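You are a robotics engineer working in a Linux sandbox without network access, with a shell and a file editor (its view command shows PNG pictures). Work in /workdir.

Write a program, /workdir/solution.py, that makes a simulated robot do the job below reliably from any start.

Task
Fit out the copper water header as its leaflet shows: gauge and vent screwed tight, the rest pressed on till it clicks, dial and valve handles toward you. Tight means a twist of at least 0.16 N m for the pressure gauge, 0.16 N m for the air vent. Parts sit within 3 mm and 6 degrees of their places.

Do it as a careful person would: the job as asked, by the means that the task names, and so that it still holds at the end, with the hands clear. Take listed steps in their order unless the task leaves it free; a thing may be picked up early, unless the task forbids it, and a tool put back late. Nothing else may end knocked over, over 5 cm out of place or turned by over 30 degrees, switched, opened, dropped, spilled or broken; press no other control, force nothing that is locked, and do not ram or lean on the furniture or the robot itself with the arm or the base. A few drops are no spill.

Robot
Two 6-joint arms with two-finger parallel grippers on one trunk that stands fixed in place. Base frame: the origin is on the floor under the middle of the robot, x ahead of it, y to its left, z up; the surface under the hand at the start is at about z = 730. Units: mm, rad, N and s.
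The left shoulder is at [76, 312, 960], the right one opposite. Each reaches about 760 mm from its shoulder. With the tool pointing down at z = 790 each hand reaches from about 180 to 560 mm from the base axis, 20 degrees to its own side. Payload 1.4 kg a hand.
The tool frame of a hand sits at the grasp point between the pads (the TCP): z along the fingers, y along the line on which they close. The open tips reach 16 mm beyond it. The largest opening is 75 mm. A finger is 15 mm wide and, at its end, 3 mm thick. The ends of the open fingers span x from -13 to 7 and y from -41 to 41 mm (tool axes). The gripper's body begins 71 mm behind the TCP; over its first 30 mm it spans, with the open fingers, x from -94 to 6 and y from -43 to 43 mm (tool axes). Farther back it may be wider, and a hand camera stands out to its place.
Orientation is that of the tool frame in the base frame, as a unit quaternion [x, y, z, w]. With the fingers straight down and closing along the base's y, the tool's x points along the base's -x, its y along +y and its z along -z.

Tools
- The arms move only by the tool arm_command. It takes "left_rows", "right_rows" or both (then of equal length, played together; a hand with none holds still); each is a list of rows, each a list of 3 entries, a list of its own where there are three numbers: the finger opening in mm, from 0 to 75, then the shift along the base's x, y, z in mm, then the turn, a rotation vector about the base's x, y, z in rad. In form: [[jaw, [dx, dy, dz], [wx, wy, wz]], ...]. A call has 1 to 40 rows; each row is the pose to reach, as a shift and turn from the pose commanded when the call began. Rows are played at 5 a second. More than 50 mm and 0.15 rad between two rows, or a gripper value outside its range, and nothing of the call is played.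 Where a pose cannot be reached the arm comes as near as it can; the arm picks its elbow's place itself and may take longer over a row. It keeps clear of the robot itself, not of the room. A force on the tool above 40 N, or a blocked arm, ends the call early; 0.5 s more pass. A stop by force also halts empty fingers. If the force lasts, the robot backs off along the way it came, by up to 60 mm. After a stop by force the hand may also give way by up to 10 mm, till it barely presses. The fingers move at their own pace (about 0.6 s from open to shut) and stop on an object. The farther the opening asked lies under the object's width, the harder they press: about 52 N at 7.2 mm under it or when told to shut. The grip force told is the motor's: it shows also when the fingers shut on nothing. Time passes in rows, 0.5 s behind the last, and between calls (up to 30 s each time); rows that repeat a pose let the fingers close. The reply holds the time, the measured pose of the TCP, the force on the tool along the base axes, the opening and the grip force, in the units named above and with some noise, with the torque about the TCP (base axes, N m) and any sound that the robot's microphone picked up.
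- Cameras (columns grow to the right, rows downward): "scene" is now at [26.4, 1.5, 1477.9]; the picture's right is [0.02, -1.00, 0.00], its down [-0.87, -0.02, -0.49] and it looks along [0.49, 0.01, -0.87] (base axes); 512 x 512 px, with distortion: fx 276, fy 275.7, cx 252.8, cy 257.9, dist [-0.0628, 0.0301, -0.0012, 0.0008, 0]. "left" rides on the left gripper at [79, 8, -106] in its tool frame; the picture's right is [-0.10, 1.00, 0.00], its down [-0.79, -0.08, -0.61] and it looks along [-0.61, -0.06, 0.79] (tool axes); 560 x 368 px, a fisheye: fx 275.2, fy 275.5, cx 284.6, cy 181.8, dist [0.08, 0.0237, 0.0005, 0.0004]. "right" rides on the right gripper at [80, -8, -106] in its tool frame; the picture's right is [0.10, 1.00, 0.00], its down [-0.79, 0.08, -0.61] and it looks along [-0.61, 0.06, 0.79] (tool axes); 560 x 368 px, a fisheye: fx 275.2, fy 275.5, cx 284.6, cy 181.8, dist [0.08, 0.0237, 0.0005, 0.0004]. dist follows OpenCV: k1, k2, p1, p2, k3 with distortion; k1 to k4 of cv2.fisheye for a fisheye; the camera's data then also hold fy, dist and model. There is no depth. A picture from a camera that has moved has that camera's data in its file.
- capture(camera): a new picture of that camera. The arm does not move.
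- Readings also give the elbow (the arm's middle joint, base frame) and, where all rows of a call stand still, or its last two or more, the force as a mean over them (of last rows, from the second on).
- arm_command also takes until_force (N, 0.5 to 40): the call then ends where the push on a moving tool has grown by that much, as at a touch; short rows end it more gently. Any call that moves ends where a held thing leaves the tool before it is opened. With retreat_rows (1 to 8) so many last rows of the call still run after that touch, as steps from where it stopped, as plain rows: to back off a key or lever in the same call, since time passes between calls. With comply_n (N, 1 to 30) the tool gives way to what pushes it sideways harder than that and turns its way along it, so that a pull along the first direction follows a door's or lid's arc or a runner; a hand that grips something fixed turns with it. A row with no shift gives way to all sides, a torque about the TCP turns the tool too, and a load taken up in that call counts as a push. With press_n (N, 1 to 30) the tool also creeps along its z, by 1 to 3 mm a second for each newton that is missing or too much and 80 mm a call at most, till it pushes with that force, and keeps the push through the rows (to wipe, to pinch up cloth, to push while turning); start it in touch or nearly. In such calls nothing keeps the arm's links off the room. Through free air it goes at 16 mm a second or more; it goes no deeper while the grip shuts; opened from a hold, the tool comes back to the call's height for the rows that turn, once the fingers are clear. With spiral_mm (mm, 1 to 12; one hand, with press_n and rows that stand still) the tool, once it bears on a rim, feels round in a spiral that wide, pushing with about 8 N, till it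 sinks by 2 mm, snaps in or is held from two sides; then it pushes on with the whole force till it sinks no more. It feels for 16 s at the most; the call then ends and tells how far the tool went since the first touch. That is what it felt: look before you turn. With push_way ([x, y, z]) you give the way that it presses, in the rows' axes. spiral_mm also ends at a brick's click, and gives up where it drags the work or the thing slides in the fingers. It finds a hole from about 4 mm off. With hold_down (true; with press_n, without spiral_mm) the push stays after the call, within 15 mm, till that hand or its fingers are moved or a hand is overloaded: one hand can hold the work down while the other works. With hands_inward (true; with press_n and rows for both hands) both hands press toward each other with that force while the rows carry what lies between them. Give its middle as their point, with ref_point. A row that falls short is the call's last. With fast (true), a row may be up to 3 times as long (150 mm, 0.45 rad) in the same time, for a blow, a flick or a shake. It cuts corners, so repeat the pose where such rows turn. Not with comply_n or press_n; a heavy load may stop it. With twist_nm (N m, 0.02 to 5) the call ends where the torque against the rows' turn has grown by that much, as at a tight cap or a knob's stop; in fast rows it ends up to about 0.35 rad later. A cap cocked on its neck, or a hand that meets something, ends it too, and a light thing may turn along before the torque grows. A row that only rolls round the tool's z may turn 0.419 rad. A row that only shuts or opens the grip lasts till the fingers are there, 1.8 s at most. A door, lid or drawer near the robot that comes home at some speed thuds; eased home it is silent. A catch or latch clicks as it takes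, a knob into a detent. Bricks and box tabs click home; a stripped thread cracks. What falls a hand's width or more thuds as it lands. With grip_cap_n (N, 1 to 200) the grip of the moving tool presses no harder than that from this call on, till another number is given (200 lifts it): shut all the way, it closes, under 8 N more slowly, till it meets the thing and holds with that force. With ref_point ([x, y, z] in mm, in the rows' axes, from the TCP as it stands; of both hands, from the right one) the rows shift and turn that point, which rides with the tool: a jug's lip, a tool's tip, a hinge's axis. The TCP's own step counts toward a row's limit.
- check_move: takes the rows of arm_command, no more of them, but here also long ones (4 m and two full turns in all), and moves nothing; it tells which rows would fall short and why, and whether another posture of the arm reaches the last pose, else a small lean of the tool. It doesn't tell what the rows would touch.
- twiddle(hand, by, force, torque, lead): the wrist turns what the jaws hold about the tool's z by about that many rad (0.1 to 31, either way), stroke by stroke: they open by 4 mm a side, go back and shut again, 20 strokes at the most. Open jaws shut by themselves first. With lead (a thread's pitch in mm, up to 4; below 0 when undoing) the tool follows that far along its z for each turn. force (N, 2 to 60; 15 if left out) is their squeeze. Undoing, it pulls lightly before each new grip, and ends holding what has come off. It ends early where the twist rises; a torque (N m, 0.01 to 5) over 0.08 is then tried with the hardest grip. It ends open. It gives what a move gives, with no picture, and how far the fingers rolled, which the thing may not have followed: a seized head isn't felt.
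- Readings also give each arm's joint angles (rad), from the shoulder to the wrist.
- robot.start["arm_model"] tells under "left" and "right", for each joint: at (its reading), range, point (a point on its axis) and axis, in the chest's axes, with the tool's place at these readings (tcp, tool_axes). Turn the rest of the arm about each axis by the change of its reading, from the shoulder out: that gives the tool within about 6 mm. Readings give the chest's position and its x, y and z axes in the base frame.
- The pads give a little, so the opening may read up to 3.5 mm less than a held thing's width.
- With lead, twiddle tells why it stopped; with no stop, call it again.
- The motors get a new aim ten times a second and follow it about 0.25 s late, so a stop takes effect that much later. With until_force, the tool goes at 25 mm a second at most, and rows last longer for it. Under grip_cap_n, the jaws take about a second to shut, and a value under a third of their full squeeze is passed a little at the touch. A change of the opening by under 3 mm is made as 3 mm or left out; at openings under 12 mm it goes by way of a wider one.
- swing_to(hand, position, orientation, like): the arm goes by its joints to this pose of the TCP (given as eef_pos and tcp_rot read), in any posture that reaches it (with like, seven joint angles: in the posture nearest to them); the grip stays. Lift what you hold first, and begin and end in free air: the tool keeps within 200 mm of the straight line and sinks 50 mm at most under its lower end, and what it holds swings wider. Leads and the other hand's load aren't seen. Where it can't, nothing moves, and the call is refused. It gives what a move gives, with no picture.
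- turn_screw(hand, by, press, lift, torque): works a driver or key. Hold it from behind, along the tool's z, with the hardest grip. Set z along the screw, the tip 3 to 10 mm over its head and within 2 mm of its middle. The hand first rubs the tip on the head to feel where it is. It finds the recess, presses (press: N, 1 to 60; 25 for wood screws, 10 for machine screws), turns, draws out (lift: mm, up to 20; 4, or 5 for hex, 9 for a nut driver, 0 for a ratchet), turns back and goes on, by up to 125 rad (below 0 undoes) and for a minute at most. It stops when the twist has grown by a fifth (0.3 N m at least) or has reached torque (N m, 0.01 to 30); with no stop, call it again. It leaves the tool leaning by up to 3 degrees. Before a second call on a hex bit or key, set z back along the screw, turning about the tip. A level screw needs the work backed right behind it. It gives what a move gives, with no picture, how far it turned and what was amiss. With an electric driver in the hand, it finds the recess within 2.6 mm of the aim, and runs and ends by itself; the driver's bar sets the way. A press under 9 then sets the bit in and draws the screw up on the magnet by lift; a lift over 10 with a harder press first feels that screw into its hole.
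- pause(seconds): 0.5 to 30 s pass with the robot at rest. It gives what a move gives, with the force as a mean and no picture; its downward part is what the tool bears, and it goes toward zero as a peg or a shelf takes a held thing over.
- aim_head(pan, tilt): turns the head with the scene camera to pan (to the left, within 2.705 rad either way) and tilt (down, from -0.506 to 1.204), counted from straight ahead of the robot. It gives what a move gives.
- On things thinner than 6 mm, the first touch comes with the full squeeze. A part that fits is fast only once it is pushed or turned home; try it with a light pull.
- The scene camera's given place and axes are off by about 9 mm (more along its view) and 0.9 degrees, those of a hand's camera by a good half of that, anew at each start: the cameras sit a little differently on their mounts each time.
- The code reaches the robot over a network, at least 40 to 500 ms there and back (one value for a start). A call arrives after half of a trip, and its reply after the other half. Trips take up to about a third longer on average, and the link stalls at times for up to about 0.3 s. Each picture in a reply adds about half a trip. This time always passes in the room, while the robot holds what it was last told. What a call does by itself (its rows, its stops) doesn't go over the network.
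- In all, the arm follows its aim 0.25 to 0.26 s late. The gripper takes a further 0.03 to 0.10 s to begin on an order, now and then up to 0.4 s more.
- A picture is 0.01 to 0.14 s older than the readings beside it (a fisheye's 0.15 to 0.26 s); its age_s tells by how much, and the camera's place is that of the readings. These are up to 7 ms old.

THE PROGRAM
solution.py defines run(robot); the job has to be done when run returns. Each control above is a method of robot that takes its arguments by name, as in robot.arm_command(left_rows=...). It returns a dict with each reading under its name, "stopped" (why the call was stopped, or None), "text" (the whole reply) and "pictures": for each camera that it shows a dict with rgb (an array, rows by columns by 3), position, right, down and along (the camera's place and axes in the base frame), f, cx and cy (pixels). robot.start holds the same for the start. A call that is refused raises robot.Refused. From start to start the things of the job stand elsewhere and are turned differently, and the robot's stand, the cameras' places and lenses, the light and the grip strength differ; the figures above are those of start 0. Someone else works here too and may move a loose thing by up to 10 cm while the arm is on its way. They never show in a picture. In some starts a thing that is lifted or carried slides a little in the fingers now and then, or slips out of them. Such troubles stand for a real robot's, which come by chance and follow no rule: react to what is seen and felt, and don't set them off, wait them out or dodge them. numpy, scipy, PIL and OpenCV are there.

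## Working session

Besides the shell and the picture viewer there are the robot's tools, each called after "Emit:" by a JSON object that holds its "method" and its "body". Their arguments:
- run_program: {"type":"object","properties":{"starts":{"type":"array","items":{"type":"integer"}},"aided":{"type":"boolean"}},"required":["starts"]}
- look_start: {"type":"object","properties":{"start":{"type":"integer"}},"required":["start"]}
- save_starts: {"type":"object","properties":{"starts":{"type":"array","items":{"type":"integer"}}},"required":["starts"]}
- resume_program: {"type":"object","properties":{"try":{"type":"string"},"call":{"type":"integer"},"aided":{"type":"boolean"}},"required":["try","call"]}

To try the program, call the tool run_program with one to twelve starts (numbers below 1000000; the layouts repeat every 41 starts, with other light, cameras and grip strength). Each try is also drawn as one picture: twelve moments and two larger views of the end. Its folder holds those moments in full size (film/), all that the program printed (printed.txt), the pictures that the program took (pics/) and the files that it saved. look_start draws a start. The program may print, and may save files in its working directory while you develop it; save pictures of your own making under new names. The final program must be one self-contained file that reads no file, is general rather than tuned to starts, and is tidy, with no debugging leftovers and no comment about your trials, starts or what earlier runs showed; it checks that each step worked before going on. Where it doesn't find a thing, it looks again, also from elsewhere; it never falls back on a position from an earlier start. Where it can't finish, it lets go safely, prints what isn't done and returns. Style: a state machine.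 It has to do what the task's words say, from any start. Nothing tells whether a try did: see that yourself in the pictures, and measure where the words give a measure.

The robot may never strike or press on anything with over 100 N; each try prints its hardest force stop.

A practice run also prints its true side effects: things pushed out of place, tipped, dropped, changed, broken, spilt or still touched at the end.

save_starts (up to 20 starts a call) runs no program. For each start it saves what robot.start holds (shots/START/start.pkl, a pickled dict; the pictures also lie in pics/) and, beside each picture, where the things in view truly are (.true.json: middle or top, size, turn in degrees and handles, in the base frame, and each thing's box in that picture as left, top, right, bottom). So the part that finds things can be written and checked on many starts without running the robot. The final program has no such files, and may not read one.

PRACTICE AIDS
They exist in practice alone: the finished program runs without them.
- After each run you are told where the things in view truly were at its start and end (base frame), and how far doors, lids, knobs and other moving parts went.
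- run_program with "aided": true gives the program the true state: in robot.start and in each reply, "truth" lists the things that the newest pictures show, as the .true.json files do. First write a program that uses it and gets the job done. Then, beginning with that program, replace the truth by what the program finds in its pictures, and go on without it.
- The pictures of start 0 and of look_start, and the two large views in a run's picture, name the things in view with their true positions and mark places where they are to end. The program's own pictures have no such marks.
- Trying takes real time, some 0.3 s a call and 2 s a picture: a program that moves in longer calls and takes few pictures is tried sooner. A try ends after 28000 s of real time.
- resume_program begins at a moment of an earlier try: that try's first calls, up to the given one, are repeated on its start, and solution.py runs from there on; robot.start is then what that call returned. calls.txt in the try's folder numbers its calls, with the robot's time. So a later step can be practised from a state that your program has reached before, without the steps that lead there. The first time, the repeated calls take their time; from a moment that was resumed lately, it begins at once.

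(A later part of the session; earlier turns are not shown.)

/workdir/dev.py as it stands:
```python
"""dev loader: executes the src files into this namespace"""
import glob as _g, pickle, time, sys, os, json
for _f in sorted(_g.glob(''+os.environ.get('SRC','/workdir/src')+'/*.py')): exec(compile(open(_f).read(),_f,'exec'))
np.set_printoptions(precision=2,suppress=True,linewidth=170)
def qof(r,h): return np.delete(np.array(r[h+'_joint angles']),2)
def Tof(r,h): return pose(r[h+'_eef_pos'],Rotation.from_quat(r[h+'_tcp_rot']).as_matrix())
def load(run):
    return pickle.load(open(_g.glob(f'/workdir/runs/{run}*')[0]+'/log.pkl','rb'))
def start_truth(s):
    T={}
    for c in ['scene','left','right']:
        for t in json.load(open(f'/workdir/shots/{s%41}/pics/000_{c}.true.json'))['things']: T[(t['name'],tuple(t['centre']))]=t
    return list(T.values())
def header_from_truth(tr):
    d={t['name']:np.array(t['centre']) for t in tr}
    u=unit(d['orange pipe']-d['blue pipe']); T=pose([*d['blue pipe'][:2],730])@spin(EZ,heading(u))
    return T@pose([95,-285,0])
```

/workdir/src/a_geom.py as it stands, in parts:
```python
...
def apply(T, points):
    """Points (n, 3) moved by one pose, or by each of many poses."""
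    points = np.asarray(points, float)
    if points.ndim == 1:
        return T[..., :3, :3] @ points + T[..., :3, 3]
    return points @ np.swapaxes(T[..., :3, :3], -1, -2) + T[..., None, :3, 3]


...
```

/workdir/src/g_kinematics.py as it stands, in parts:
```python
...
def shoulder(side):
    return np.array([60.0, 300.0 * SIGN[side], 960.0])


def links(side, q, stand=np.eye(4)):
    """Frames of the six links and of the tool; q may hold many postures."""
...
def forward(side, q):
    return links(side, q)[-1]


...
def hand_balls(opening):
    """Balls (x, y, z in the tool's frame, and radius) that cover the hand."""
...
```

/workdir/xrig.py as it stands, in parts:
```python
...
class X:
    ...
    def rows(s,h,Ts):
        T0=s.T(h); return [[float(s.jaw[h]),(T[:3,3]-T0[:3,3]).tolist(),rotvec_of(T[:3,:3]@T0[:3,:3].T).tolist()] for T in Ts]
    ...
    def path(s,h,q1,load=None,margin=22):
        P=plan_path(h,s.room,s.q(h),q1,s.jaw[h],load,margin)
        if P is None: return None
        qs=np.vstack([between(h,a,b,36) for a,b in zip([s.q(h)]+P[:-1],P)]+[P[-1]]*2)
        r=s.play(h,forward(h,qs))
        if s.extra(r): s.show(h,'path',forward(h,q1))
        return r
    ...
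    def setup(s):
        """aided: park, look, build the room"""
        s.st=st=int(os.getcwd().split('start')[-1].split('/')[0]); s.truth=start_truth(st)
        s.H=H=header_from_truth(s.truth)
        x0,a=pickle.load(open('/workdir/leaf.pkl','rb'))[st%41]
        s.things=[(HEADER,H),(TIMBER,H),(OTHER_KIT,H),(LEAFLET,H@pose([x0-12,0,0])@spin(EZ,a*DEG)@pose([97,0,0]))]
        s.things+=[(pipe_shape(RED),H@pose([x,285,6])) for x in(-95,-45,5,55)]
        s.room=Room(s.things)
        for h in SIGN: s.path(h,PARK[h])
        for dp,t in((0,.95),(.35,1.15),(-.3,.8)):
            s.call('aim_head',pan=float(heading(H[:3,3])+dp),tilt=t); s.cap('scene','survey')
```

```bash
cd /workdir && export OMP_NUM_THREADS=1 OPENBLAS_NUM_THREADS=1; cat > /tmp/t.py <<'E'
import sys;sys.path.insert(0,'/workdir')
from dev import *
import re
from scipy.optimize import least_squares
D=pickle.load(open('runs/013_start3/probe.pkl','rb'));R=[]
for h,Ts,q,r in D:
    m=re.search(r'\(row (\d+): ([^;]*);',r['text'])
    if not m: R.append((h,q,None,'ok'));continue
    R.append((h,q,int(m[1])-1,m[2]))
import collections;print(collections.Counter((r[3],r[2]==0) for r in R))
def gaps(h,q,P):
    F=links(h,q);B=[(F[-1],hand_balls(75))]+[(F[i],b) for i,b in LINK_BALLS.items()]
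    c=np.concatenate([apply(T,b[:,:3]) for T,b in B],-2);r=np.concatenate([b[:,3] for _,b in B])
    d=np.stack([c[...,0]-P[0],np.abs(c[...,1])-P[1],c[...,2]-P[2],P[3]-c[...,2]],-1)
    return np.linalg.norm(np.maximum(d,0),axis=-1)+np.minimum(d.max(-1),0)-r
U=[r for r in R if r[2] and 'body' in r[3]]
f=lambda P:np.array([gaps(h,q[k],P).min() for h,q,k,_ in U])
s=least_squares(f,[145,425,900,860],loss='soft_l1',f_scale=2);print(s.x);e=f(s.x);print(np.percentile(e,[0,5,25,50,75,95,100]))
B=np.vstack([hand_balls(75)]+list(LINK_BALLS.values()))
for (h,q,k,_),x in sorted(zip(U,e),key=lambda a:-abs(a[1]))[:16]:
    g=gaps(h,q[k],s.x);T=forward(h,q[k]);print(h,x.round(),B[g.argmin()],apply(T,B[g.argmin(),:3]).round(),q[k])
print('ok ones',sorted([gaps(h,q,s.x).min().round() for h,q,k,_ in R if k is None]))
E
python /tmp/t.py
```

```text
Counter({("the arm would meet the robot's body", False): 109, ('ok', False): 31})
[159.55 436.31 863.83 793.19]
[-19.87 -11.55  -3.02   0.21   1.78  21.14  60.98]
right 61.0 [  85.    8. -116.   20.] [ 124. -239.  945.] [ 0.5  -0.42  2.59  0.56  1.73  0.18]
right 57.0 [  3.3   46.63 -25.     4.  ] [ 217. -193.  884.] [ 0.39 -0.28  2.53  0.66  1.65  0.12]
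right 51.0 [  85.   -8. -116.   20.] [ 128. -266.  935.] [-0.06 -0.6   2.7   0.56  1.72  0.42]
right 38.0 [ 4.3  40.81 -5.    3.  ] [ 200. -231.  871.] [ 0.22 -0.36  2.56  0.74  1.51 -0.25]
right 22.0 [  4.9 -39.9   3.    2.4] [ 137. -460.  868.] [-1.04 -0.37  2.53  0.69  1.5   0.26]
left 22.0 [  5.9 -38.9  14.    1.4] [183. 236. 836.] [ 0.19 -0.03  2.45  0.85  1.53 -0.15]
left 20.0 [ -3.3 -38.9  14.    1.4] [119. 378. 886.] [-0.5  -0.55  2.54  1.15  1.58 -1.52]
left -20.0 [  85.   -8. -116.   20.] [160.  37. 850.] [ 1.09  0.27  2.41 -0.54  1.27  0.09]
left 19.0 [  85.    8. -116.   20.] [103. 229. 903.] [ 0.32 -0.88  2.93  0.26  1.33  0.41]
left 16.0 [  5.9 -38.9  14.    1.4] [143. 134. 881.] [ 0.85 -0.6   2.6   0.67  1.45 -0.26]
left -16.0 [  85.   -8. -116.   20.] [164.  93. 854.] [1.04 0.57 2.06 0.34 1.53 0.03]
left 15.0 [  5.9 -38.9  14.    1.4] [122. 112. 880.] [ 1.04 -0.89  2.79  0.5   1.47 -0.31]
right -14.0 [  85.   -8. -116.   20.] [ 112. -231.  870.] [0.27 0.04 2.78 0.16 1.55 0.47]
left 13.0 [-12.32 -39.9    3.     2.4 ] [169. 280. 876.] [ 1.09 -0.66  2.75  0.97  2.04 -1.12]
left -12.0 [ -44.    0. -140.   34.] [171. 450. 876.] [-0.94  0.27  2.86 -0.34  1.54  1.63]
right -12.0 [  85.   -8. -116.   20.] [ 160. -348.  872.] [ 0.26  0.25  2.67  0.3   1.55 -0.55]
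ok ones [np.float64(-20.0), np.float64(-9.0), np.float64(-7.0), np.float64(-3.0), np.float64(-1.0), np.float64(0.0), np.float64(1.0), np.float64(3.0), np.float64(4.0), np.float64(6.0), np.float64(6.0), np.float64(7.0), np.float64(7.0), np.float64(7.0), np.float64(8.0), np.float64(9.0), np.float64(10.0), np.float64(10.0), np.float64(11.0), np.float64(13.0), np.float64(13.0), np.float64(15.0), np.float64(18.0), np.float64(18.0), np.float64(20.0), np.float64(21.0), np.float64(29.0), np.float64(30.0), np.float64(44.0), np.float64(50.0), np.float64(52.0)]
```

```bash
cd /workdir && export OMP_NUM_THREADS=1 OPENBLAS_NUM_THREADS=1; cat > /tmp/t.py <<'E'
import sys;sys.path.insert(0,'/workdir')
from dev import *
import re
from scipy.optimize import least_squares
D=pickle.load(open('runs/013_start3/probe.pkl','rb'));R=[]
for h,Ts,q,r in D:
    m=re.search(r'\(row (\d+): ([^;]*);',r['text'])
    R.append((h,q,int(m[1])-1 if m else None))
B0=np.vstack([hand_balls(75)]);cam=B0[:,0]>80
def gaps(h,q,P):
    F=links(h,q);B=B0.copy();B[cam]+=[P[6],0,P[7],P[8]];B[:,3]+=np.where(B[:,2]<-60,P[9],0)*~cam
    c=apply(F[-1],B[:,:3]);r=B[:,3]
    d=np.stack([c[...,0]-P[0],np.abs(c[...,1])-P[1],c[...,2]-P[2],P[3]-c[...,2]],-1)
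    a=np.linalg.norm(np.maximum(d,0),axis=-1)+np.minimum(d.max(-1),0)-r
    d=np.stack([np.linalg.norm(c[...,:2]-shoulder(h)[:2],axis=-1)-P[4],c[...,2]-P[5],880-c[...,2]],-1)
    b=np.linalg.norm(np.maximum(d,0),axis=-1)+np.minimum(d.max(-1),0)-r
    return np.stack([a,b])
U=[r for r in R if r[2]];OK=[(h,q[:k] if k else q) for h,q,k in R]
f=lambda P:np.array([gaps(h,q[k],P).min() for h,q,k in U])
g=lambda P:np.array([min(gaps(h,q,P).min(),0) for h,q in OK])
P0=np.array([150,425,900,860,60,1000,0,0,0,0.])
s=least_squares(lambda P:np.r_[f(P),g(P),(P-P0)*.03],P0,loss='soft_l1',f_scale=2,diff_step=None);print(s.x);e=f(s.x);print(np.percentile(e,[0,5,25,50,75,95,100]),np.percentile(g(s.x),[0,5,10,25]))
for (h,q,k),x in sorted(zip(U,e),key=lambda a:-abs(a[1]))[:14]:
    G=gaps(h,q[k],s.x);w,i=np.unravel_index(G.argmin(),G.shape);T=forward(h,q[k]);print(h,x.round(),w,B0[i],apply(T,B0[i,:3]).round(),q[k])
E
python /tmp/t.py
```

```text
[ 160.85  431.88  859.43  793.1    58.17 1000.      4.21   -1.83  -10.74   -0.18]
[-12.43  -6.38  -1.52   0.36   2.67   9.    31.33] [-12.33  -2.52  -0.27   0.  ]
left 31.0 0 [ -44.    0. -175.   34.] [226. 142. 854.] [ 0.73  0.78  2.72 -1.25  2.42  1.09]
left 13.0 1 [  85.    8. -116.   20.] [103. 229. 903.] [ 0.32 -0.88  2.93  0.26  1.33  0.41]
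right -12.0 1 [  85.    8. -116.   20.] [ 105. -261.  899.] [ 1.17 -0.79  2.9   0.32  1.98 -0.11]
left -12.0 0 [  85.   -8. -116.   20.] [160.  37. 850.] [ 1.09  0.27  2.41 -0.54  1.27  0.09]
right 10.0 1 [  85.   -8. -116.   20.] [ 128. -254.  946.] [ 0.5  -0.42  2.59  0.56  1.73  0.18]
right 10.0 1 [  85.   -8. -116.   20.] [ 123. -351.  965.] [-1.04 -0.37  2.53  0.69  1.5   0.26]
left 9.0 0 [-28.51 -41.5  -25.     4.  ] [172.  90. 867.] [ 1.16  0.03  2.36  0.56  1.72 -1.18]
left 9.0 1 [-44.  -49.5 -64.   13. ] [131. 337. 963.] [-0.5  -0.55  2.54  1.15  1.58 -1.52]
left 9.0 0 [  85.    8. -116.   20.] [173. 160. 778.] [ 0.79  0.43  2.6  -0.37  2.15  0.51]
left -8.0 0 [  85.   -8. -116.   20.] [164.  93. 854.] [1.04 0.57 2.06 0.34 1.53 0.03]
right 7.0 0 [ 4.3  40.81 -5.    3.  ] [ 168. -105.  867.] [ 0.79 -0.64  2.89  0.15  1.46  0.08]
right 7.0 0 [-36.38 -42.5  -37.     5.  ] [ 173. -433.  857.] [-0.83 -0.09  2.58  0.52  1.62  1.39]
right -7.0 0 [ -44.    0. -175.   34.] [166. -27. 886.] [ 1.18  0.67  2.51 -1.09  2.36 -0.7 ]
right 7.0 1 [  85.   -8. -116.   20.] [ 132. -268.  956.] [ 0.39 -0.28  2.53  0.66  1.65  0.12]
```

```bash
cd /workdir
sed -i 's|s.things+=\[(pipe_shape(RED),H@pose(\[x,285,6\])) for x in(-95,-45,5,55)\]|&\n        s.things+=[(Shape([box((-100,152),(-436,436),(700,858),0)]),np.eye(4))]|' xrig.py && tail -12 xrig.py && cat > solution.py <<'E'
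import sys,os
sys.path.insert(0,'/workdir'); os.environ['SRC']='/workdir/old/src1'
import collect
def run(robot): collect.run(robot)
E
```

```text
    def setup(s):
        """aided: park, look, build the room"""
        s.st=st=int(os.getcwd().split('start')[-1].split('/')[0]); s.truth=start_truth(st)
        s.H=H=header_from_truth(s.truth)
        x0,a=pickle.load(open('/workdir/leaf.pkl','rb'))[st%41]
        s.things=[(HEADER,H),(TIMBER,H),(OTHER_KIT,H),(LEAFLET,H@pose([x0-12,0,0])@spin(EZ,a*DEG)@pose([97,0,0]))]
        s.things+=[(pipe_shape(RED),H@pose([x,285,6])) for x in(-95,-45,5,55)]
        s.things+=[(Shape([box((-100,152),(-436,436),(700,858),0)]),np.eye(4))]
        s.room=Room(s.things)
        for h in SIGN: s.path(h,PARK[h])
        for dp,t in((0,.95),(.35,1.15),(-.3,.8)):
            s.call('aim_head',pan=float(heading(H[:3,3])+dp),tilt=t); s.cap('scene','survey')
```

Emit:
{"method": "run_program", "body": {"starts": [4,8,10,14,18,23,26,31,32,38], "aided": true}}

```text
start 4: the program ran to its end; ended at 139 s after 76 calls; force stops 0; side effects: none; picture: runs/014_start4/film.png
truly, at the start (base frame, mm): red valve middle [501.0, 136.0, 741.0], turned -26.0 degrees; red pipe middle [565.0, 315.0, 781.0], turned 90.0 degrees; blue valve middle [453.0, 223.0, 741.0], turned -179.0 degrees; blue pipe middle [465.0, 315.0, 781.0], turned 90.0 degrees; white valve middle [378.0, -216.0, 741.0], turned 153.0 degrees; white pipe middle [515.0, 315.0, 781.0], turned 90.0 degrees; orange valve middle [419.0, -12.0, 741.0], turned 90.0 degrees; orange pipe middle [615.0, 315.0, 781.0], turned 90.0 degrees; stop cap middle [421.0, 135.0, 745.0], turned -43.0 degrees; stop cap middle [679.0, 100.0, 745.0], turned 155.0 degrees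; pressure gauge middle [453.0, -204.0, 741.0], turned 77.0 degrees; air vent middle [473.0, -65.0, 746.0], turned 57.0 degrees; thumb nut middle [455.0, 435.0, 737.0], turned 90.0 degrees; thumb nut middle [525.0, 435.0, 737.0], turned 90.0 degrees
truly, at the end (base frame, mm): red valve middle [501.0, 136.0, 741.0], turned -26.0 degrees; red pipe middle [565.0, 315.0, 781.0], turned 90.0 degrees; blue valve middle [453.0, 223.0, 741.0], turned -179.0 degrees; blue pipe middle [465.0, 315.0, 781.0], turned 90.0 degrees; white valve middle [378.0, -216.0, 741.0], turned 153.0 degrees; white pipe middle [515.0, 315.0, 781.0], turned 90.0 degrees; orange valve middle [419.0, -12.0, 741.0], turned 90.0 degrees; orange pipe middle [615.0, 315.0, 781.0], turned 90.0 degrees; stop cap middle [421.0, 135.0, 745.0], turned -43.0 degrees; stop cap middle [679.0, 100.0, 745.0], turned 155.0 degrees; pressure gauge middle [453.0, -204.0, 741.0], turned 77.0 degrees; air vent middle [473.0, -65.0, 746.0], turned 57.0 degrees

start 8: the program ran to its end; ended at 145 s after 78 calls; force stops 0; side effects: none; picture: runs/014_start8/film.png
truly, at the start (base frame, mm): red valve middle [293.0, 26.0, 741.0], turned 81.0 degrees; red pipe middle [465.0, 165.0, 781.0], turned 90.0 degrees; blue valve middle [390.0, 80.0, 741.0], turned -153.0 degrees; blue pipe middle [365.0, 165.0, 781.0], turned 90.0 degrees; white valve middle [306.0, -327.0, 741.0], turned -138.0 degrees; white pipe middle [415.0, 165.0, 781.0], turned 90.0 degrees; orange valve middle [278.0, -416.0, 741.0], turned 172.0 degrees; orange pipe middle [515.0, 165.0, 781.0], turned 90.0 degrees; stop cap middle [348.0, -213.0, 745.0], turned -178.0 degrees; stop cap middle [555.0, -55.0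, 745.0], turned -111.0 degrees; pressure gauge middle [356.0, -78.0, 741.0], turned -70.0 degrees; air vent middle [532.0, -362.0, 746.0], turned 78.0 degrees; clear cover middle [320.0, 458.0, 746.0], turned -90.0 degrees; turntable base middle [435.0, 458.0, 758.0], turned -90.0 degrees; thumb nut middle [355.0, 285.0, 737.0], turned 90.0 degrees; thumb nut middle [425.0, 285.0, 737.0], turned 90.0 degrees
truly, at the end (base frame, mm): red valve middle [293.0, 26.0, 741.0], turned 81.0 degrees; red pipe middle [465.0, 165.0, 781.0], turned 90.0 degrees; blue valve middle [390.0, 80.0, 741.0], turned -153.0 degrees; blue pipe middle [365.0, 165.0, 781.0], turned 90.0 degrees; white valve middle [306.0, -327.0, 741.0], turned -138.0 degrees; white pipe middle [415.0, 165.0, 781.0], turned 90.0 degrees; orange valve middle [278.0, -416.0, 741.0], turned 172.0 degrees; orange pipe middle [515.0, 165.0, 781.0], turned 90.0 degrees; stop cap middle [348.0, -213.0, 745.0], turned -178.0 degrees; stop cap middle [555.0, -55.0, 745.0], turned -111.0 degrees; pressure gauge middle [356.0, -78.0, 741.0], turned -70.0 degrees; air vent middle [532.0, -362.0, 746.0], turned 78.0 degrees; clear cover middle [320.0, 458.0, 746.0], turned -90.0 degrees

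start 10: the program ran to its end; ended at 176 s after 77 calls; force stops 0; side effects: none; picture: runs/014_start10/film.png
truly, at the start (base frame, mm): red valve middle [404.0, -38.0, 742.0], turned -9.0 degrees; red pipe middle [465.0, 215.0, 781.0], turned 90.0 degrees; blue valve middle [276.0, -10.0, 741.0], turned 144.0 degrees; blue pipe middle [365.0, 215.0, 781.0], turned 90.0 degrees; white valve middle [374.0, -136.0, 741.0], turned -19.0 degrees; white pipe middle [415.0, 215.0, 781.0], turned 90.0 degrees; orange valve middle [522.0, 31.0, 741.0], turned 8.0 degrees; orange pipe middle [515.0, 215.0, 781.0], turned 90.0 degrees; stop cap middle [282.0, -84.0, 745.0], turned -78.0 degrees; stop cap middle [320.0, -254.0, 745.0], turned -57.0 degrees; pressure gauge middle [526.0, -55.0, 741.0], turned -173.0 degrees; air vent middle [428.0, -306.0, 757.0], turned 130.0 degrees; thumb nut middle [355.0, 335.0, 737.0], turned 90.0 degrees; thumb nut middle [425.0, 335.0, 737.0], turned 90.0 degrees; red crank middle [535.0, 328.0, 745.0], turned -90.0 degrees
truly, at the end (base frame, mm): red valve middle [404.0, -38.0, 742.0], turned -9.0 degrees; red pipe middle [465.0, 215.0, 781.0], turned 90.0 degrees; blue valve middle [276.0, -10.0, 741.0], turned 144.0 degrees; blue pipe middle [365.0, 215.0, 781.0], turned 90.0 degrees; white valve middle [374.0, -136.0, 741.0], turned -19.0 degrees; white pipe middle [415.0, 215.0, 781.0], turned 91.0 degrees; orange valve middle [522.0, 31.0, 741.0], turned 8.0 degrees; orange pipe middle [515.0, 215.0, 781.0], turned 90.0 degrees; stop cap middle [282.0, -84.0, 745.0], turned -78.0 degrees; stop cap middle [320.0, -254.0, 745.0], turned -57.0 degrees; pressure gauge middle [526.0, -55.0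, 741.0], turned -173.0 degrees; air vent middle [428.0, -306.0, 757.0], turned 130.0 degrees; clear cover middle [320.0, 508.0, 746.0], turned -90.0 degrees

start 14: the program ran to its end; ended at 144 s after 78 calls; force stops 0; side effects: none; picture: runs/014_start14/film.png
truly, at the start (base frame, mm): red valve middle [338.0, 60.0, 741.0], turned -159.0 degrees; red pipe middle [415.0, 265.0, 781.0], turned 90.0 degrees; blue valve middle [251.0, 95.0, 741.0], turned -132.0 degrees; blue pipe middle [315.0, 265.0, 781.0], turned 90.0 degrees; white valve middle [555.0, -161.0, 741.0], turned 38.0 degrees; white pipe middle [365.0, 265.0, 781.0], turned 90.0 degrees; orange valve middle [437.0, 338.0, 741.0], turned 7.0 degrees; orange pipe middle [465.0, 265.0, 781.0], turned 90.0 degrees; stop cap middle [551.0, 140.0, 745.0], turned 32.0 degrees; stop cap middle [240.0, -118.0, 745.0], turned 120.0 degrees; pressure gauge middle [226.0, -77.0, 749.0], turned -20.0 degrees; air vent middle [294.0, -204.0, 746.0], turned 119.0 degrees; thumb nut middle [305.0, 385.0, 737.0], turned 90.0 degrees; thumb nut middle [375.0, 385.0, 737.0], turned 90.0 degrees; red crank middle [485.0, 378.0, 745.0], turned -90.0 degrees; green gear middle [520.0, 495.0, 760.0], turned -50.0 degrees
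truly, at the end (base frame, mm): red valve middle [338.0, 60.0, 741.0], turned -159.0 degrees; red pipe middle [415.0, 265.0, 781.0], turned 90.0 degrees; blue valve middle [251.0, 95.0, 741.0], turned -132.0 degrees; blue pipe middle [315.0, 265.0, 781.0], turned 90.0 degrees; white valve middle [555.0, -161.0, 741.0], turned 38.0 degrees; white pipe middle [365.0, 265.0, 781.0], turned 90.0 degrees; orange valve middle [437.0, 338.0, 741.0], turned 7.0 degrees; orange pipe middle [465.0, 265.0, 781.0], turned 90.0 degrees; stop cap middle [551.0, 140.0, 745.0], turned 32.0 degrees; stop cap middle [240.0, -118.0, 745.0], turned 120.0 degrees; pressure gauge middle [226.0, -77.0, 749.0], turned -20.0 degrees; air vent middle [294.0, -204.0, 746.0], turned 119.0 degrees; clear cover middle [270.0, 558.0, 746.0], turned -90.0 degrees; thumb nut middle [305.0, 385.0, 737.0], turned 90.0 degrees; turntable base middle [385.0, 558.0, 758.0], turned -90.0 degrees

start 18: the program ran to its end; ended at 153 s after 76 calls; force stops 0; side effects: none; picture: runs/014_start18/film.png
truly, at the start (base frame, mm): red valve middle [365.0, -320.0, 741.0], turned -175.0 degrees; red pipe middle [515.0, 165.0, 781.0], turned 90.0 degrees; blue valve middle [591.0, 121.0, 743.0], turned 58.0 degrees; blue pipe middle [415.0, 165.0, 781.0], turned 90.0 degrees; white valve middle [354.0, 17.0, 741.0], turned 80.0 degrees; white pipe middle [465.0, 165.0, 781.0], turned 90.0 degrees; orange valve middle [435.0, 47.0, 741.0], turned -136.0 degrees; orange pipe middle [565.0, 165.0, 781.0], turned 90.0 degrees; stop cap middle [439.0, -100.0, 745.0], turned -121.0 degrees; stop cap middle [383.0, -78.0, 745.0], turned -39.0 degrees; pressure gauge middle [585.0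, -171.0, 741.0], turned 78.0 degrees; air vent middle [625.0, -431.0, 746.0], turned 1.0 degrees; clear cover middle [370.0, 458.0, 746.0], turned -90.0 degrees; thumb nut middle [405.0, 285.0, 737.0], turned 90.0 degrees; turntable base middle [485.0, 458.0, 758.0], turned -90.0 degrees; thumb nut middle [475.0, 285.0, 737.0], turned 90.0 degrees
truly, at the end (base frame, mm): red valve middle [365.0, -320.0, 741.0], turned -175.0 degrees; red pipe middle [515.0, 165.0, 781.0], turned 90.0 degrees; blue valve middle [591.0, 121.0, 743.0], turned 58.0 degrees; blue pipe middle [415.0, 165.0, 781.0], turned 90.0 degrees; white valve middle [354.0, 17.0, 741.0], turned 80.0 degrees; white pipe middle [465.0, 165.0, 781.0], turned 90.0 degrees; orange valve middle [435.0, 47.0, 741.0], turned -136.0 degrees; orange pipe middle [565.0, 165.0, 781.0], turned 90.0 degrees; stop cap middle [439.0, -100.0, 745.0], turned -121.0 degrees; stop cap middle [383.0, -78.0, 745.0], turned -39.0 degrees; pressure gauge middle [585.0, -171.0, 741.0], turned 78.0 degrees; air vent middle [625.0, -431.0, 746.0], turned 1.0 degrees; thumb nut middle [405.0, 285.0, 737.0], turned 90.0 degrees; thumb nut middle [475.0, 285.0, 737.0], turned 90.0 degrees; red crank middle [585.0, 278.0, 745.0], turned -90.0 degrees

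start 23: the program ran to its end; ended at 164 s after 81 calls; force stops 0; side effects: none; picture: runs/014_start23/film.png
truly, at the start (base frame, mm): red valve middle [476.0, 81.0, 741.0], turned 75.0 degrees; red pipe middle [365.0, 265.0, 781.0], turned 90.0 degrees; blue valve middle [505.0, 280.0, 741.0], turned 140.0 degrees; blue pipe middle [265.0, 265.0, 781.0], turned 90.0 degrees; white valve middle [404.0, -208.0, 762.0], turned -105.0 degrees; white pipe middle [315.0, 265.0, 781.0], turned 90.0 degrees; orange valve middle [475.0, -7.0, 741.0], turned -93.0 degrees; orange pipe middle [415.0, 265.0, 781.0], turned 90.0 degrees; stop cap middle [182.0, 98.0, 745.0], turned -27.0 degrees; stop cap middle [235.0, 25.0, 745.0], turned -165.0 degrees; pressure gauge middle [228.0, -244.0, 741.0], turned -131.0 degrees; air vent middle [455.0, -108.0, 746.0], turned -46.0 degrees; thumb nut middle [325.0, 385.0, 737.0], turned 90.0 degrees; red crank middle [435.0, 378.0, 745.0], turned -90.0 degrees; thumb nut middle [255.0, 385.0, 737.0], turned 90.0 degrees; green gear middle [470.0, 495.0, 760.0], turned -50.0 degrees
truly, at the end (base frame, mm): red valve middle [476.0, 81.0, 741.0], turned 75.0 degrees; red pipe middle [365.0, 265.0, 781.0], turned 90.0 degrees; blue valve middle [505.0, 280.0, 741.0], turned 140.0 degrees; blue pipe middle [265.0, 265.0, 781.0], turned 90.0 degrees; white valve middle [404.0, -208.0, 762.0], turned -105.0 degrees; white pipe middle [315.0, 265.0, 781.0], turned 90.0 degrees; orange valve middle [475.0, -7.0, 741.0], turned -93.0 degrees; orange pipe middle [415.0, 265.0, 781.0], turned 90.0 degrees; stop cap middle [182.0, 98.0, 745.0], turned -27.0 degrees; stop cap middle [235.0, 25.0, 745.0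], turned -165.0 degrees; pressure gauge middle [228.0, -244.0, 741.0], turned -131.0 degrees; air vent middle [455.0, -108.0, 746.0], turned -46.0 degrees; clear cover middle [220.0, 558.0, 746.0], turned -90.0 degrees; thumb nut middle [255.0, 385.0, 737.0], turned 90.0 degrees; turntable base middle [335.0, 558.0, 758.0], turned -90.0 degrees; thumb nut middle [325.0, 385.0, 737.0], turned 90.0 degrees

start 26: the program ran to its end; ended at 133 s after 76 calls; force stops 0; side effects: none; picture: runs/014_start26/film.png
truly, at the start (base frame, mm): red valve middle [399.0, -127.0, 741.0], turned 179.0 degrees; red pipe middle [515.0, 215.0, 781.0], turned 90.0 degrees; blue valve middle [320.0, 94.0, 741.0], turned 54.0 degrees; blue pipe middle [415.0, 215.0, 781.0], turned 90.0 degrees; white valve middle [298.0, -90.0, 741.0], turned -141.0 degrees; white pipe middle [465.0, 215.0, 781.0], turned 90.0 degrees; orange valve middle [363.0, -241.0, 741.0], turned 156.0 degrees; orange pipe middle [565.0, 215.0, 781.0], turned 90.0 degrees; stop cap middle [615.0, 60.0, 745.0], turned -26.0 degrees; stop cap middle [399.0, 9.0, 745.0], turned -154.0 degrees; pressure gauge middle [543.0, -297.0, 753.0], turned 8.0 degrees; air vent middle [437.0, -134.0, 746.0], turned -179.0 degrees; clear cover middle [370.0, 507.0, 746.0], turned -90.0 degrees; thumb nut middle [405.0, 335.0, 737.0], turned 90.0 degrees; turntable base middle [485.0, 507.0, 758.0], turned -90.0 degrees; thumb nut middle [475.0, 335.0, 737.0], turned 90.0 degrees
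truly, at the end (base frame, mm): red valve middle [399.0, -127.0, 741.0], turned 179.0 degrees; red pipe middle [515.0, 215.0, 781.0], turned 90.0 degrees; blue valve middle [320.0, 94.0, 741.0], turned 54.0 degrees; blue pipe middle [415.0, 215.0, 781.0], turned 90.0 degrees; white valve middle [298.0, -90.0, 741.0], turned -141.0 degrees; white pipe middle [465.0, 215.0, 781.0], turned 90.0 degrees; orange valve middle [363.0, -241.0, 741.0], turned 156.0 degrees; orange pipe middle [565.0, 215.0, 781.0], turned 90.0 degrees; stop cap middle [615.0, 60.0, 745.0], turned -26.0 degrees; stop cap middle [399.0, 9.0, 745.0], turned -154.0 degrees; pressure gauge middle [543.0, -297.0, 753.0], turned 8.0 degrees; air vent middle [437.0, -134.0, 746.0], turned -179.0 degrees; thumb nut middle [405.0, 335.0, 737.0], turned 90.0 degrees; thumb nut middle [475.0, 335.0, 737.0], turned 90.0 degrees; red crank middle [585.0, 327.0, 745.0], turned -90.0 degrees; clear cover middle [370.0, 507.0, 746.0], turned -90.0 degrees

start 31: the program ran to its end; ended at 136 s after 76 calls; force stops 0; side effects: none; picture: runs/014_start31/film.png
truly, at the start (base frame, mm): red valve middle [355.0, 117.0, 762.0], turned 47.0 degrees; red pipe middle [365.0, 165.0, 781.0], turned 90.0 degrees; blue valve middle [493.0, -23.0, 741.0], turned -91.0 degrees; blue pipe middle [265.0, 165.0, 781.0], turned 90.0 degrees; white valve middle [479.0, -304.0, 741.0], turned -17.0 degrees; white pipe middle [315.0, 165.0, 781.0], turned 90.0 degrees; orange valve middle [468.0, 69.0, 741.0], turned -40.0 degrees; orange pipe middle [415.0, 165.0, 781.0], turned 90.0 degrees; stop cap middle [244.0, 25.0, 745.0], turned -153.0 degrees; stop cap middle [280.0, -149.0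, 745.0], turned 41.0 degrees; pressure gauge middle [332.0, -350.0, 752.0], turned 52.0 degrees; air vent middle [445.0, -252.0, 746.0], turned -112.0 degrees; thumb nut middle [325.0, 285.0, 737.0], turned 90.0 degrees; thumb nut middle [255.0, 285.0, 737.0], turned 90.0 degrees; red crank middle [435.0, 277.0, 745.0], turned -90.0 degrees; green gear middle [470.0, 395.0, 760.0], turned -50.0 degrees
truly, at the end (base frame, mm): red valve middle [355.0, 117.0, 762.0], turned 47.0 degrees; red pipe middle [365.0, 165.0, 781.0], turned 90.0 degrees; blue valve middle [493.0, -23.0, 741.0], turned -91.0 degrees; blue pipe middle [265.0, 165.0, 781.0], turned 90.0 degrees; white valve middle [479.0, -304.0, 741.0], turned -17.0 degrees; white pipe middle [315.0, 165.0, 781.0], turned 90.0 degrees; orange valve middle [468.0, 69.0, 741.0], turned -40.0 degrees; orange pipe middle [415.0, 165.0, 781.0], turned 90.0 degrees; stop cap middle [244.0, 25.0, 745.0], turned -153.0 degrees; stop cap middle [280.0, -149.0, 745.0], turned 41.0 degrees; pressure gauge middle [332.0, -350.0, 752.0], turned 52.0 degrees; air vent middle [445.0, -252.0, 746.0], turned -112.0 degrees; red crank middle [435.0, 277.0, 745.0], turned -90.0 degrees; thumb nut middle [325.0, 285.0, 737.0], turned 90.0 degrees; leaflet middle [659.0, -109.0, 863.0], turned -92.0 degrees; thumb nut middle [255.0, 285.0, 737.0], turned 90.0 degrees
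47 path r [307.8 -31.3 881.5] err [   4.7 -140.1  -41.8] [ -4.8  13.6 -44.3] F [1.6, 1.0, 0.2] M [0.01, -0.04, 0.03] w 75.0 0.1 {'stopped': 'stopped in row 7 (left hand): the arm was blocked (arm near the other '}
49 path r [332.6 -52.4 848. ] err [-24.3  -7.8  12.2] [  5.2   5.6 -32.1] F [-0.4, -0.1, 1.0] M [-0.05, 0.0, -0.04] w 45.0 0.1 {'right hand out of reach, approached as far as the arm can': 'row 11 (row 11: the arm would meet the other arm; short by 3.0 mm and 0.07 rad)'}
55 path r [341.  -75.8 892.9] err [  79.8 -134.4  -32.2] [ 3.  -3.1 20.5] F [-3.9, -1.8, -0.9] M [0.04, 0.0, 0.05] w 15.9 0.0 {'right hand out of reach, approached as far as the arm can': 'row 5 (row 5: the arm would meet the other arm; short by 15.0 mm and 0.035 rad)'}
57 path r [341.1 -75.9 893. ] err [ -17.5 -124.5   44.1] [ -5.8  -6.6 120. ] F [-0.2, -0.3, -0.4] M [0.0, 0.01, 0.02] w 45.0 0.1 {'right hand out of reach, approached as far as the arm can': 'row 1 (row 1: the arm would meet the other arm; short by 7.0 mm and 0.122 rad)'}
60 path r [341.1 -75.9 893. ] err [117.2 -99.2 -31.7] [  2.2   0.  -22.2] F [0.4, -1.2, -0.3] M [0.03, -0.03, 0.01] w 60.0 0.1 {'right hand out of reach, approached as far as the arm can': 'row 1 (row 1: the arm would meet the other arm; short by 31.0 mm and 0.07 rad)'}
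62 path r [340.8 -75.5 892.7] err [ -57.7 -138.2   37.3] [-19.3   0.4  12.9] F [0.4, 0.8, 0.7] M [0.0, -0.02, 0.02] w 15.5 0.2 {'right hand out of reach, approached as far as the arm can': 'row 1 (row 1: the arm would meet the other arm; short by 33.0 mm and 0.087 rad)'}
64 path r [340.9 -75.6 892.7] err [  48.9 -207.     3.4] [-18.6  47.5 -36.1] F [0.7, 0.0, -0.7] M [-0.02, -0.02, -0.02] w 25.5 0.0 {'right hand out of reach, approached as far as the arm can': 'row 1 (row 1: the arm would meet the other arm; short by 25.0 mm and 0.14 rad)'}

start 32: the program ran to its end; ended at 149 s after 77 calls; force stops 0; side effects: none; picture: runs/014_start32/film.png
truly, at the start (base frame, mm): red valve middle [631.0, 190.0, 741.0], turned -155.0 degrees; red pipe middle [515.0, 315.0, 781.0], turned 90.0 degrees; blue valve middle [391.0, 368.0, 741.0], turned -2.0 degrees; blue pipe middle [415.0, 315.0, 781.0], turned 90.0 degrees; white valve middle [649.0, -122.0, 741.0], turned -35.0 degrees; white pipe middle [465.0, 315.0, 781.0], turned 90.0 degrees; orange valve middle [463.0, -78.0, 762.0], turned 14.0 degrees; orange pipe middle [565.0, 315.0, 781.0], turned 90.0 degrees; stop cap middle [640.0, 268.0, 745.0], turned -138.0 degrees; stop cap middle [589.0, 10.0, 745.0], turned -133.0 degrees; pressure gauge middle [316.0, 27.0, 741.0], turned -172.0 degrees; air vent middle [453.0, -202.0, 746.0], turned -45.0 degrees; clear cover middle [370.0, 607.0, 746.0], turned -90.0 degrees; thumb nut middle [405.0, 435.0, 737.0], turned 90.0 degrees; thumb nut middle [475.0, 435.0, 737.0], turned 90.0 degrees; turntable base middle [485.0, 607.0, 758.0], turned -90.0 degrees
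truly, at the end (base frame, mm): red valve middle [631.0, 190.0, 741.0], turned -155.0 degrees; red pipe middle [515.0, 315.0, 781.0], turned 90.0 degrees; blue valve middle [391.0, 368.0, 741.0], turned -2.0 degrees; blue pipe middle [415.0, 315.0, 781.0], turned 90.0 degrees; white valve middle [649.0, -122.0, 741.0], turned -35.0 degrees; white pipe middle [465.0, 315.0, 781.0], turned 90.0 degrees; orange valve middle [463.0, -78.0, 762.0], turned 14.0 degrees; orange pipe middle [565.0, 315.0, 781.0], turned 90.0 degrees; stop cap middle [640.0, 268.0, 745.0], turned -138.0 degrees; stop cap middle [589.0, 10.0, 745.0], turned -133.0 degrees; pressure gauge middle [316.0, 27.0, 741.0], turned -172.0 degrees; air vent middle [453.0, -202.0, 746.0], turned -45.0 degrees; clear cover middle [370.0, 607.0, 746.0], turned -90.0 degrees

start 38: the program ran to its end; ended at 152 s after 78 calls; force stops 0; side effects: none; picture: runs/014_start38/film.png
truly, at the start (base frame, mm): red valve middle [406.0, -34.0, 741.0], turned 74.0 degrees; red pipe middle [515.0, 165.0, 781.0], turned 90.0 degrees; blue valve middle [528.0, 226.0, 741.0], turned 125.0 degrees; blue pipe middle [415.0, 165.0, 781.0], turned 90.0 degrees; white valve middle [589.0, -47.0, 741.0], turned 29.0 degrees; white pipe middle [465.0, 165.0, 781.0], turned 90.0 degrees; orange valve middle [341.0, 75.0, 741.0], turned 147.0 degrees; orange pipe middle [565.0, 165.0, 781.0], turned 90.0 degrees; stop cap middle [648.0, 138.0, 745.0], turned 20.0 degrees; stop cap middle [332.0, -71.0, 745.0], turned -65.0 degrees; pressure gauge middle [458.0, -328.0, 746.0], turned 35.0 degrees; air vent middle [390.0, -318.0, 746.0], turned -87.0 degrees; clear cover middle [370.0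, 457.0, 746.0], turned -90.0 degrees; thumb nut middle [405.0, 285.0, 737.0], turned 90.0 degrees; turntable base middle [485.0, 457.0, 758.0], turned -90.0 degrees; thumb nut middle [475.0, 285.0, 737.0], turned 90.0 degrees
truly, at the end (base frame, mm): red valve middle [406.0, -34.0, 741.0], turned 74.0 degrees; red pipe middle [515.0, 165.0, 781.0], turned 90.0 degrees; blue valve middle [528.0, 226.0, 741.0], turned 125.0 degrees; blue pipe middle [415.0, 165.0, 781.0], turned 90.0 degrees; white valve middle [589.0, -47.0, 741.0], turned 29.0 degrees; white pipe middle [465.0, 165.0, 781.0], turned 90.0 degrees; orange valve middle [341.0, 75.0, 741.0], turned 147.0 degrees; orange pipe middle [565.0, 165.0, 781.0], turned 90.0 degrees; stop cap middle [648.0, 138.0, 745.0], turned 20.0 degrees; stop cap middle [332.0, -71.0, 745.0], turned -65.0 degrees; pressure gauge middle [458.0, -328.0, 746.0], turned 35.0 degrees; air vent middle [390.0, -318.0, 746.0], turned -87.0 degrees; clear cover middle [370.0, 457.0, 746.0], turned -90.0 degrees
```

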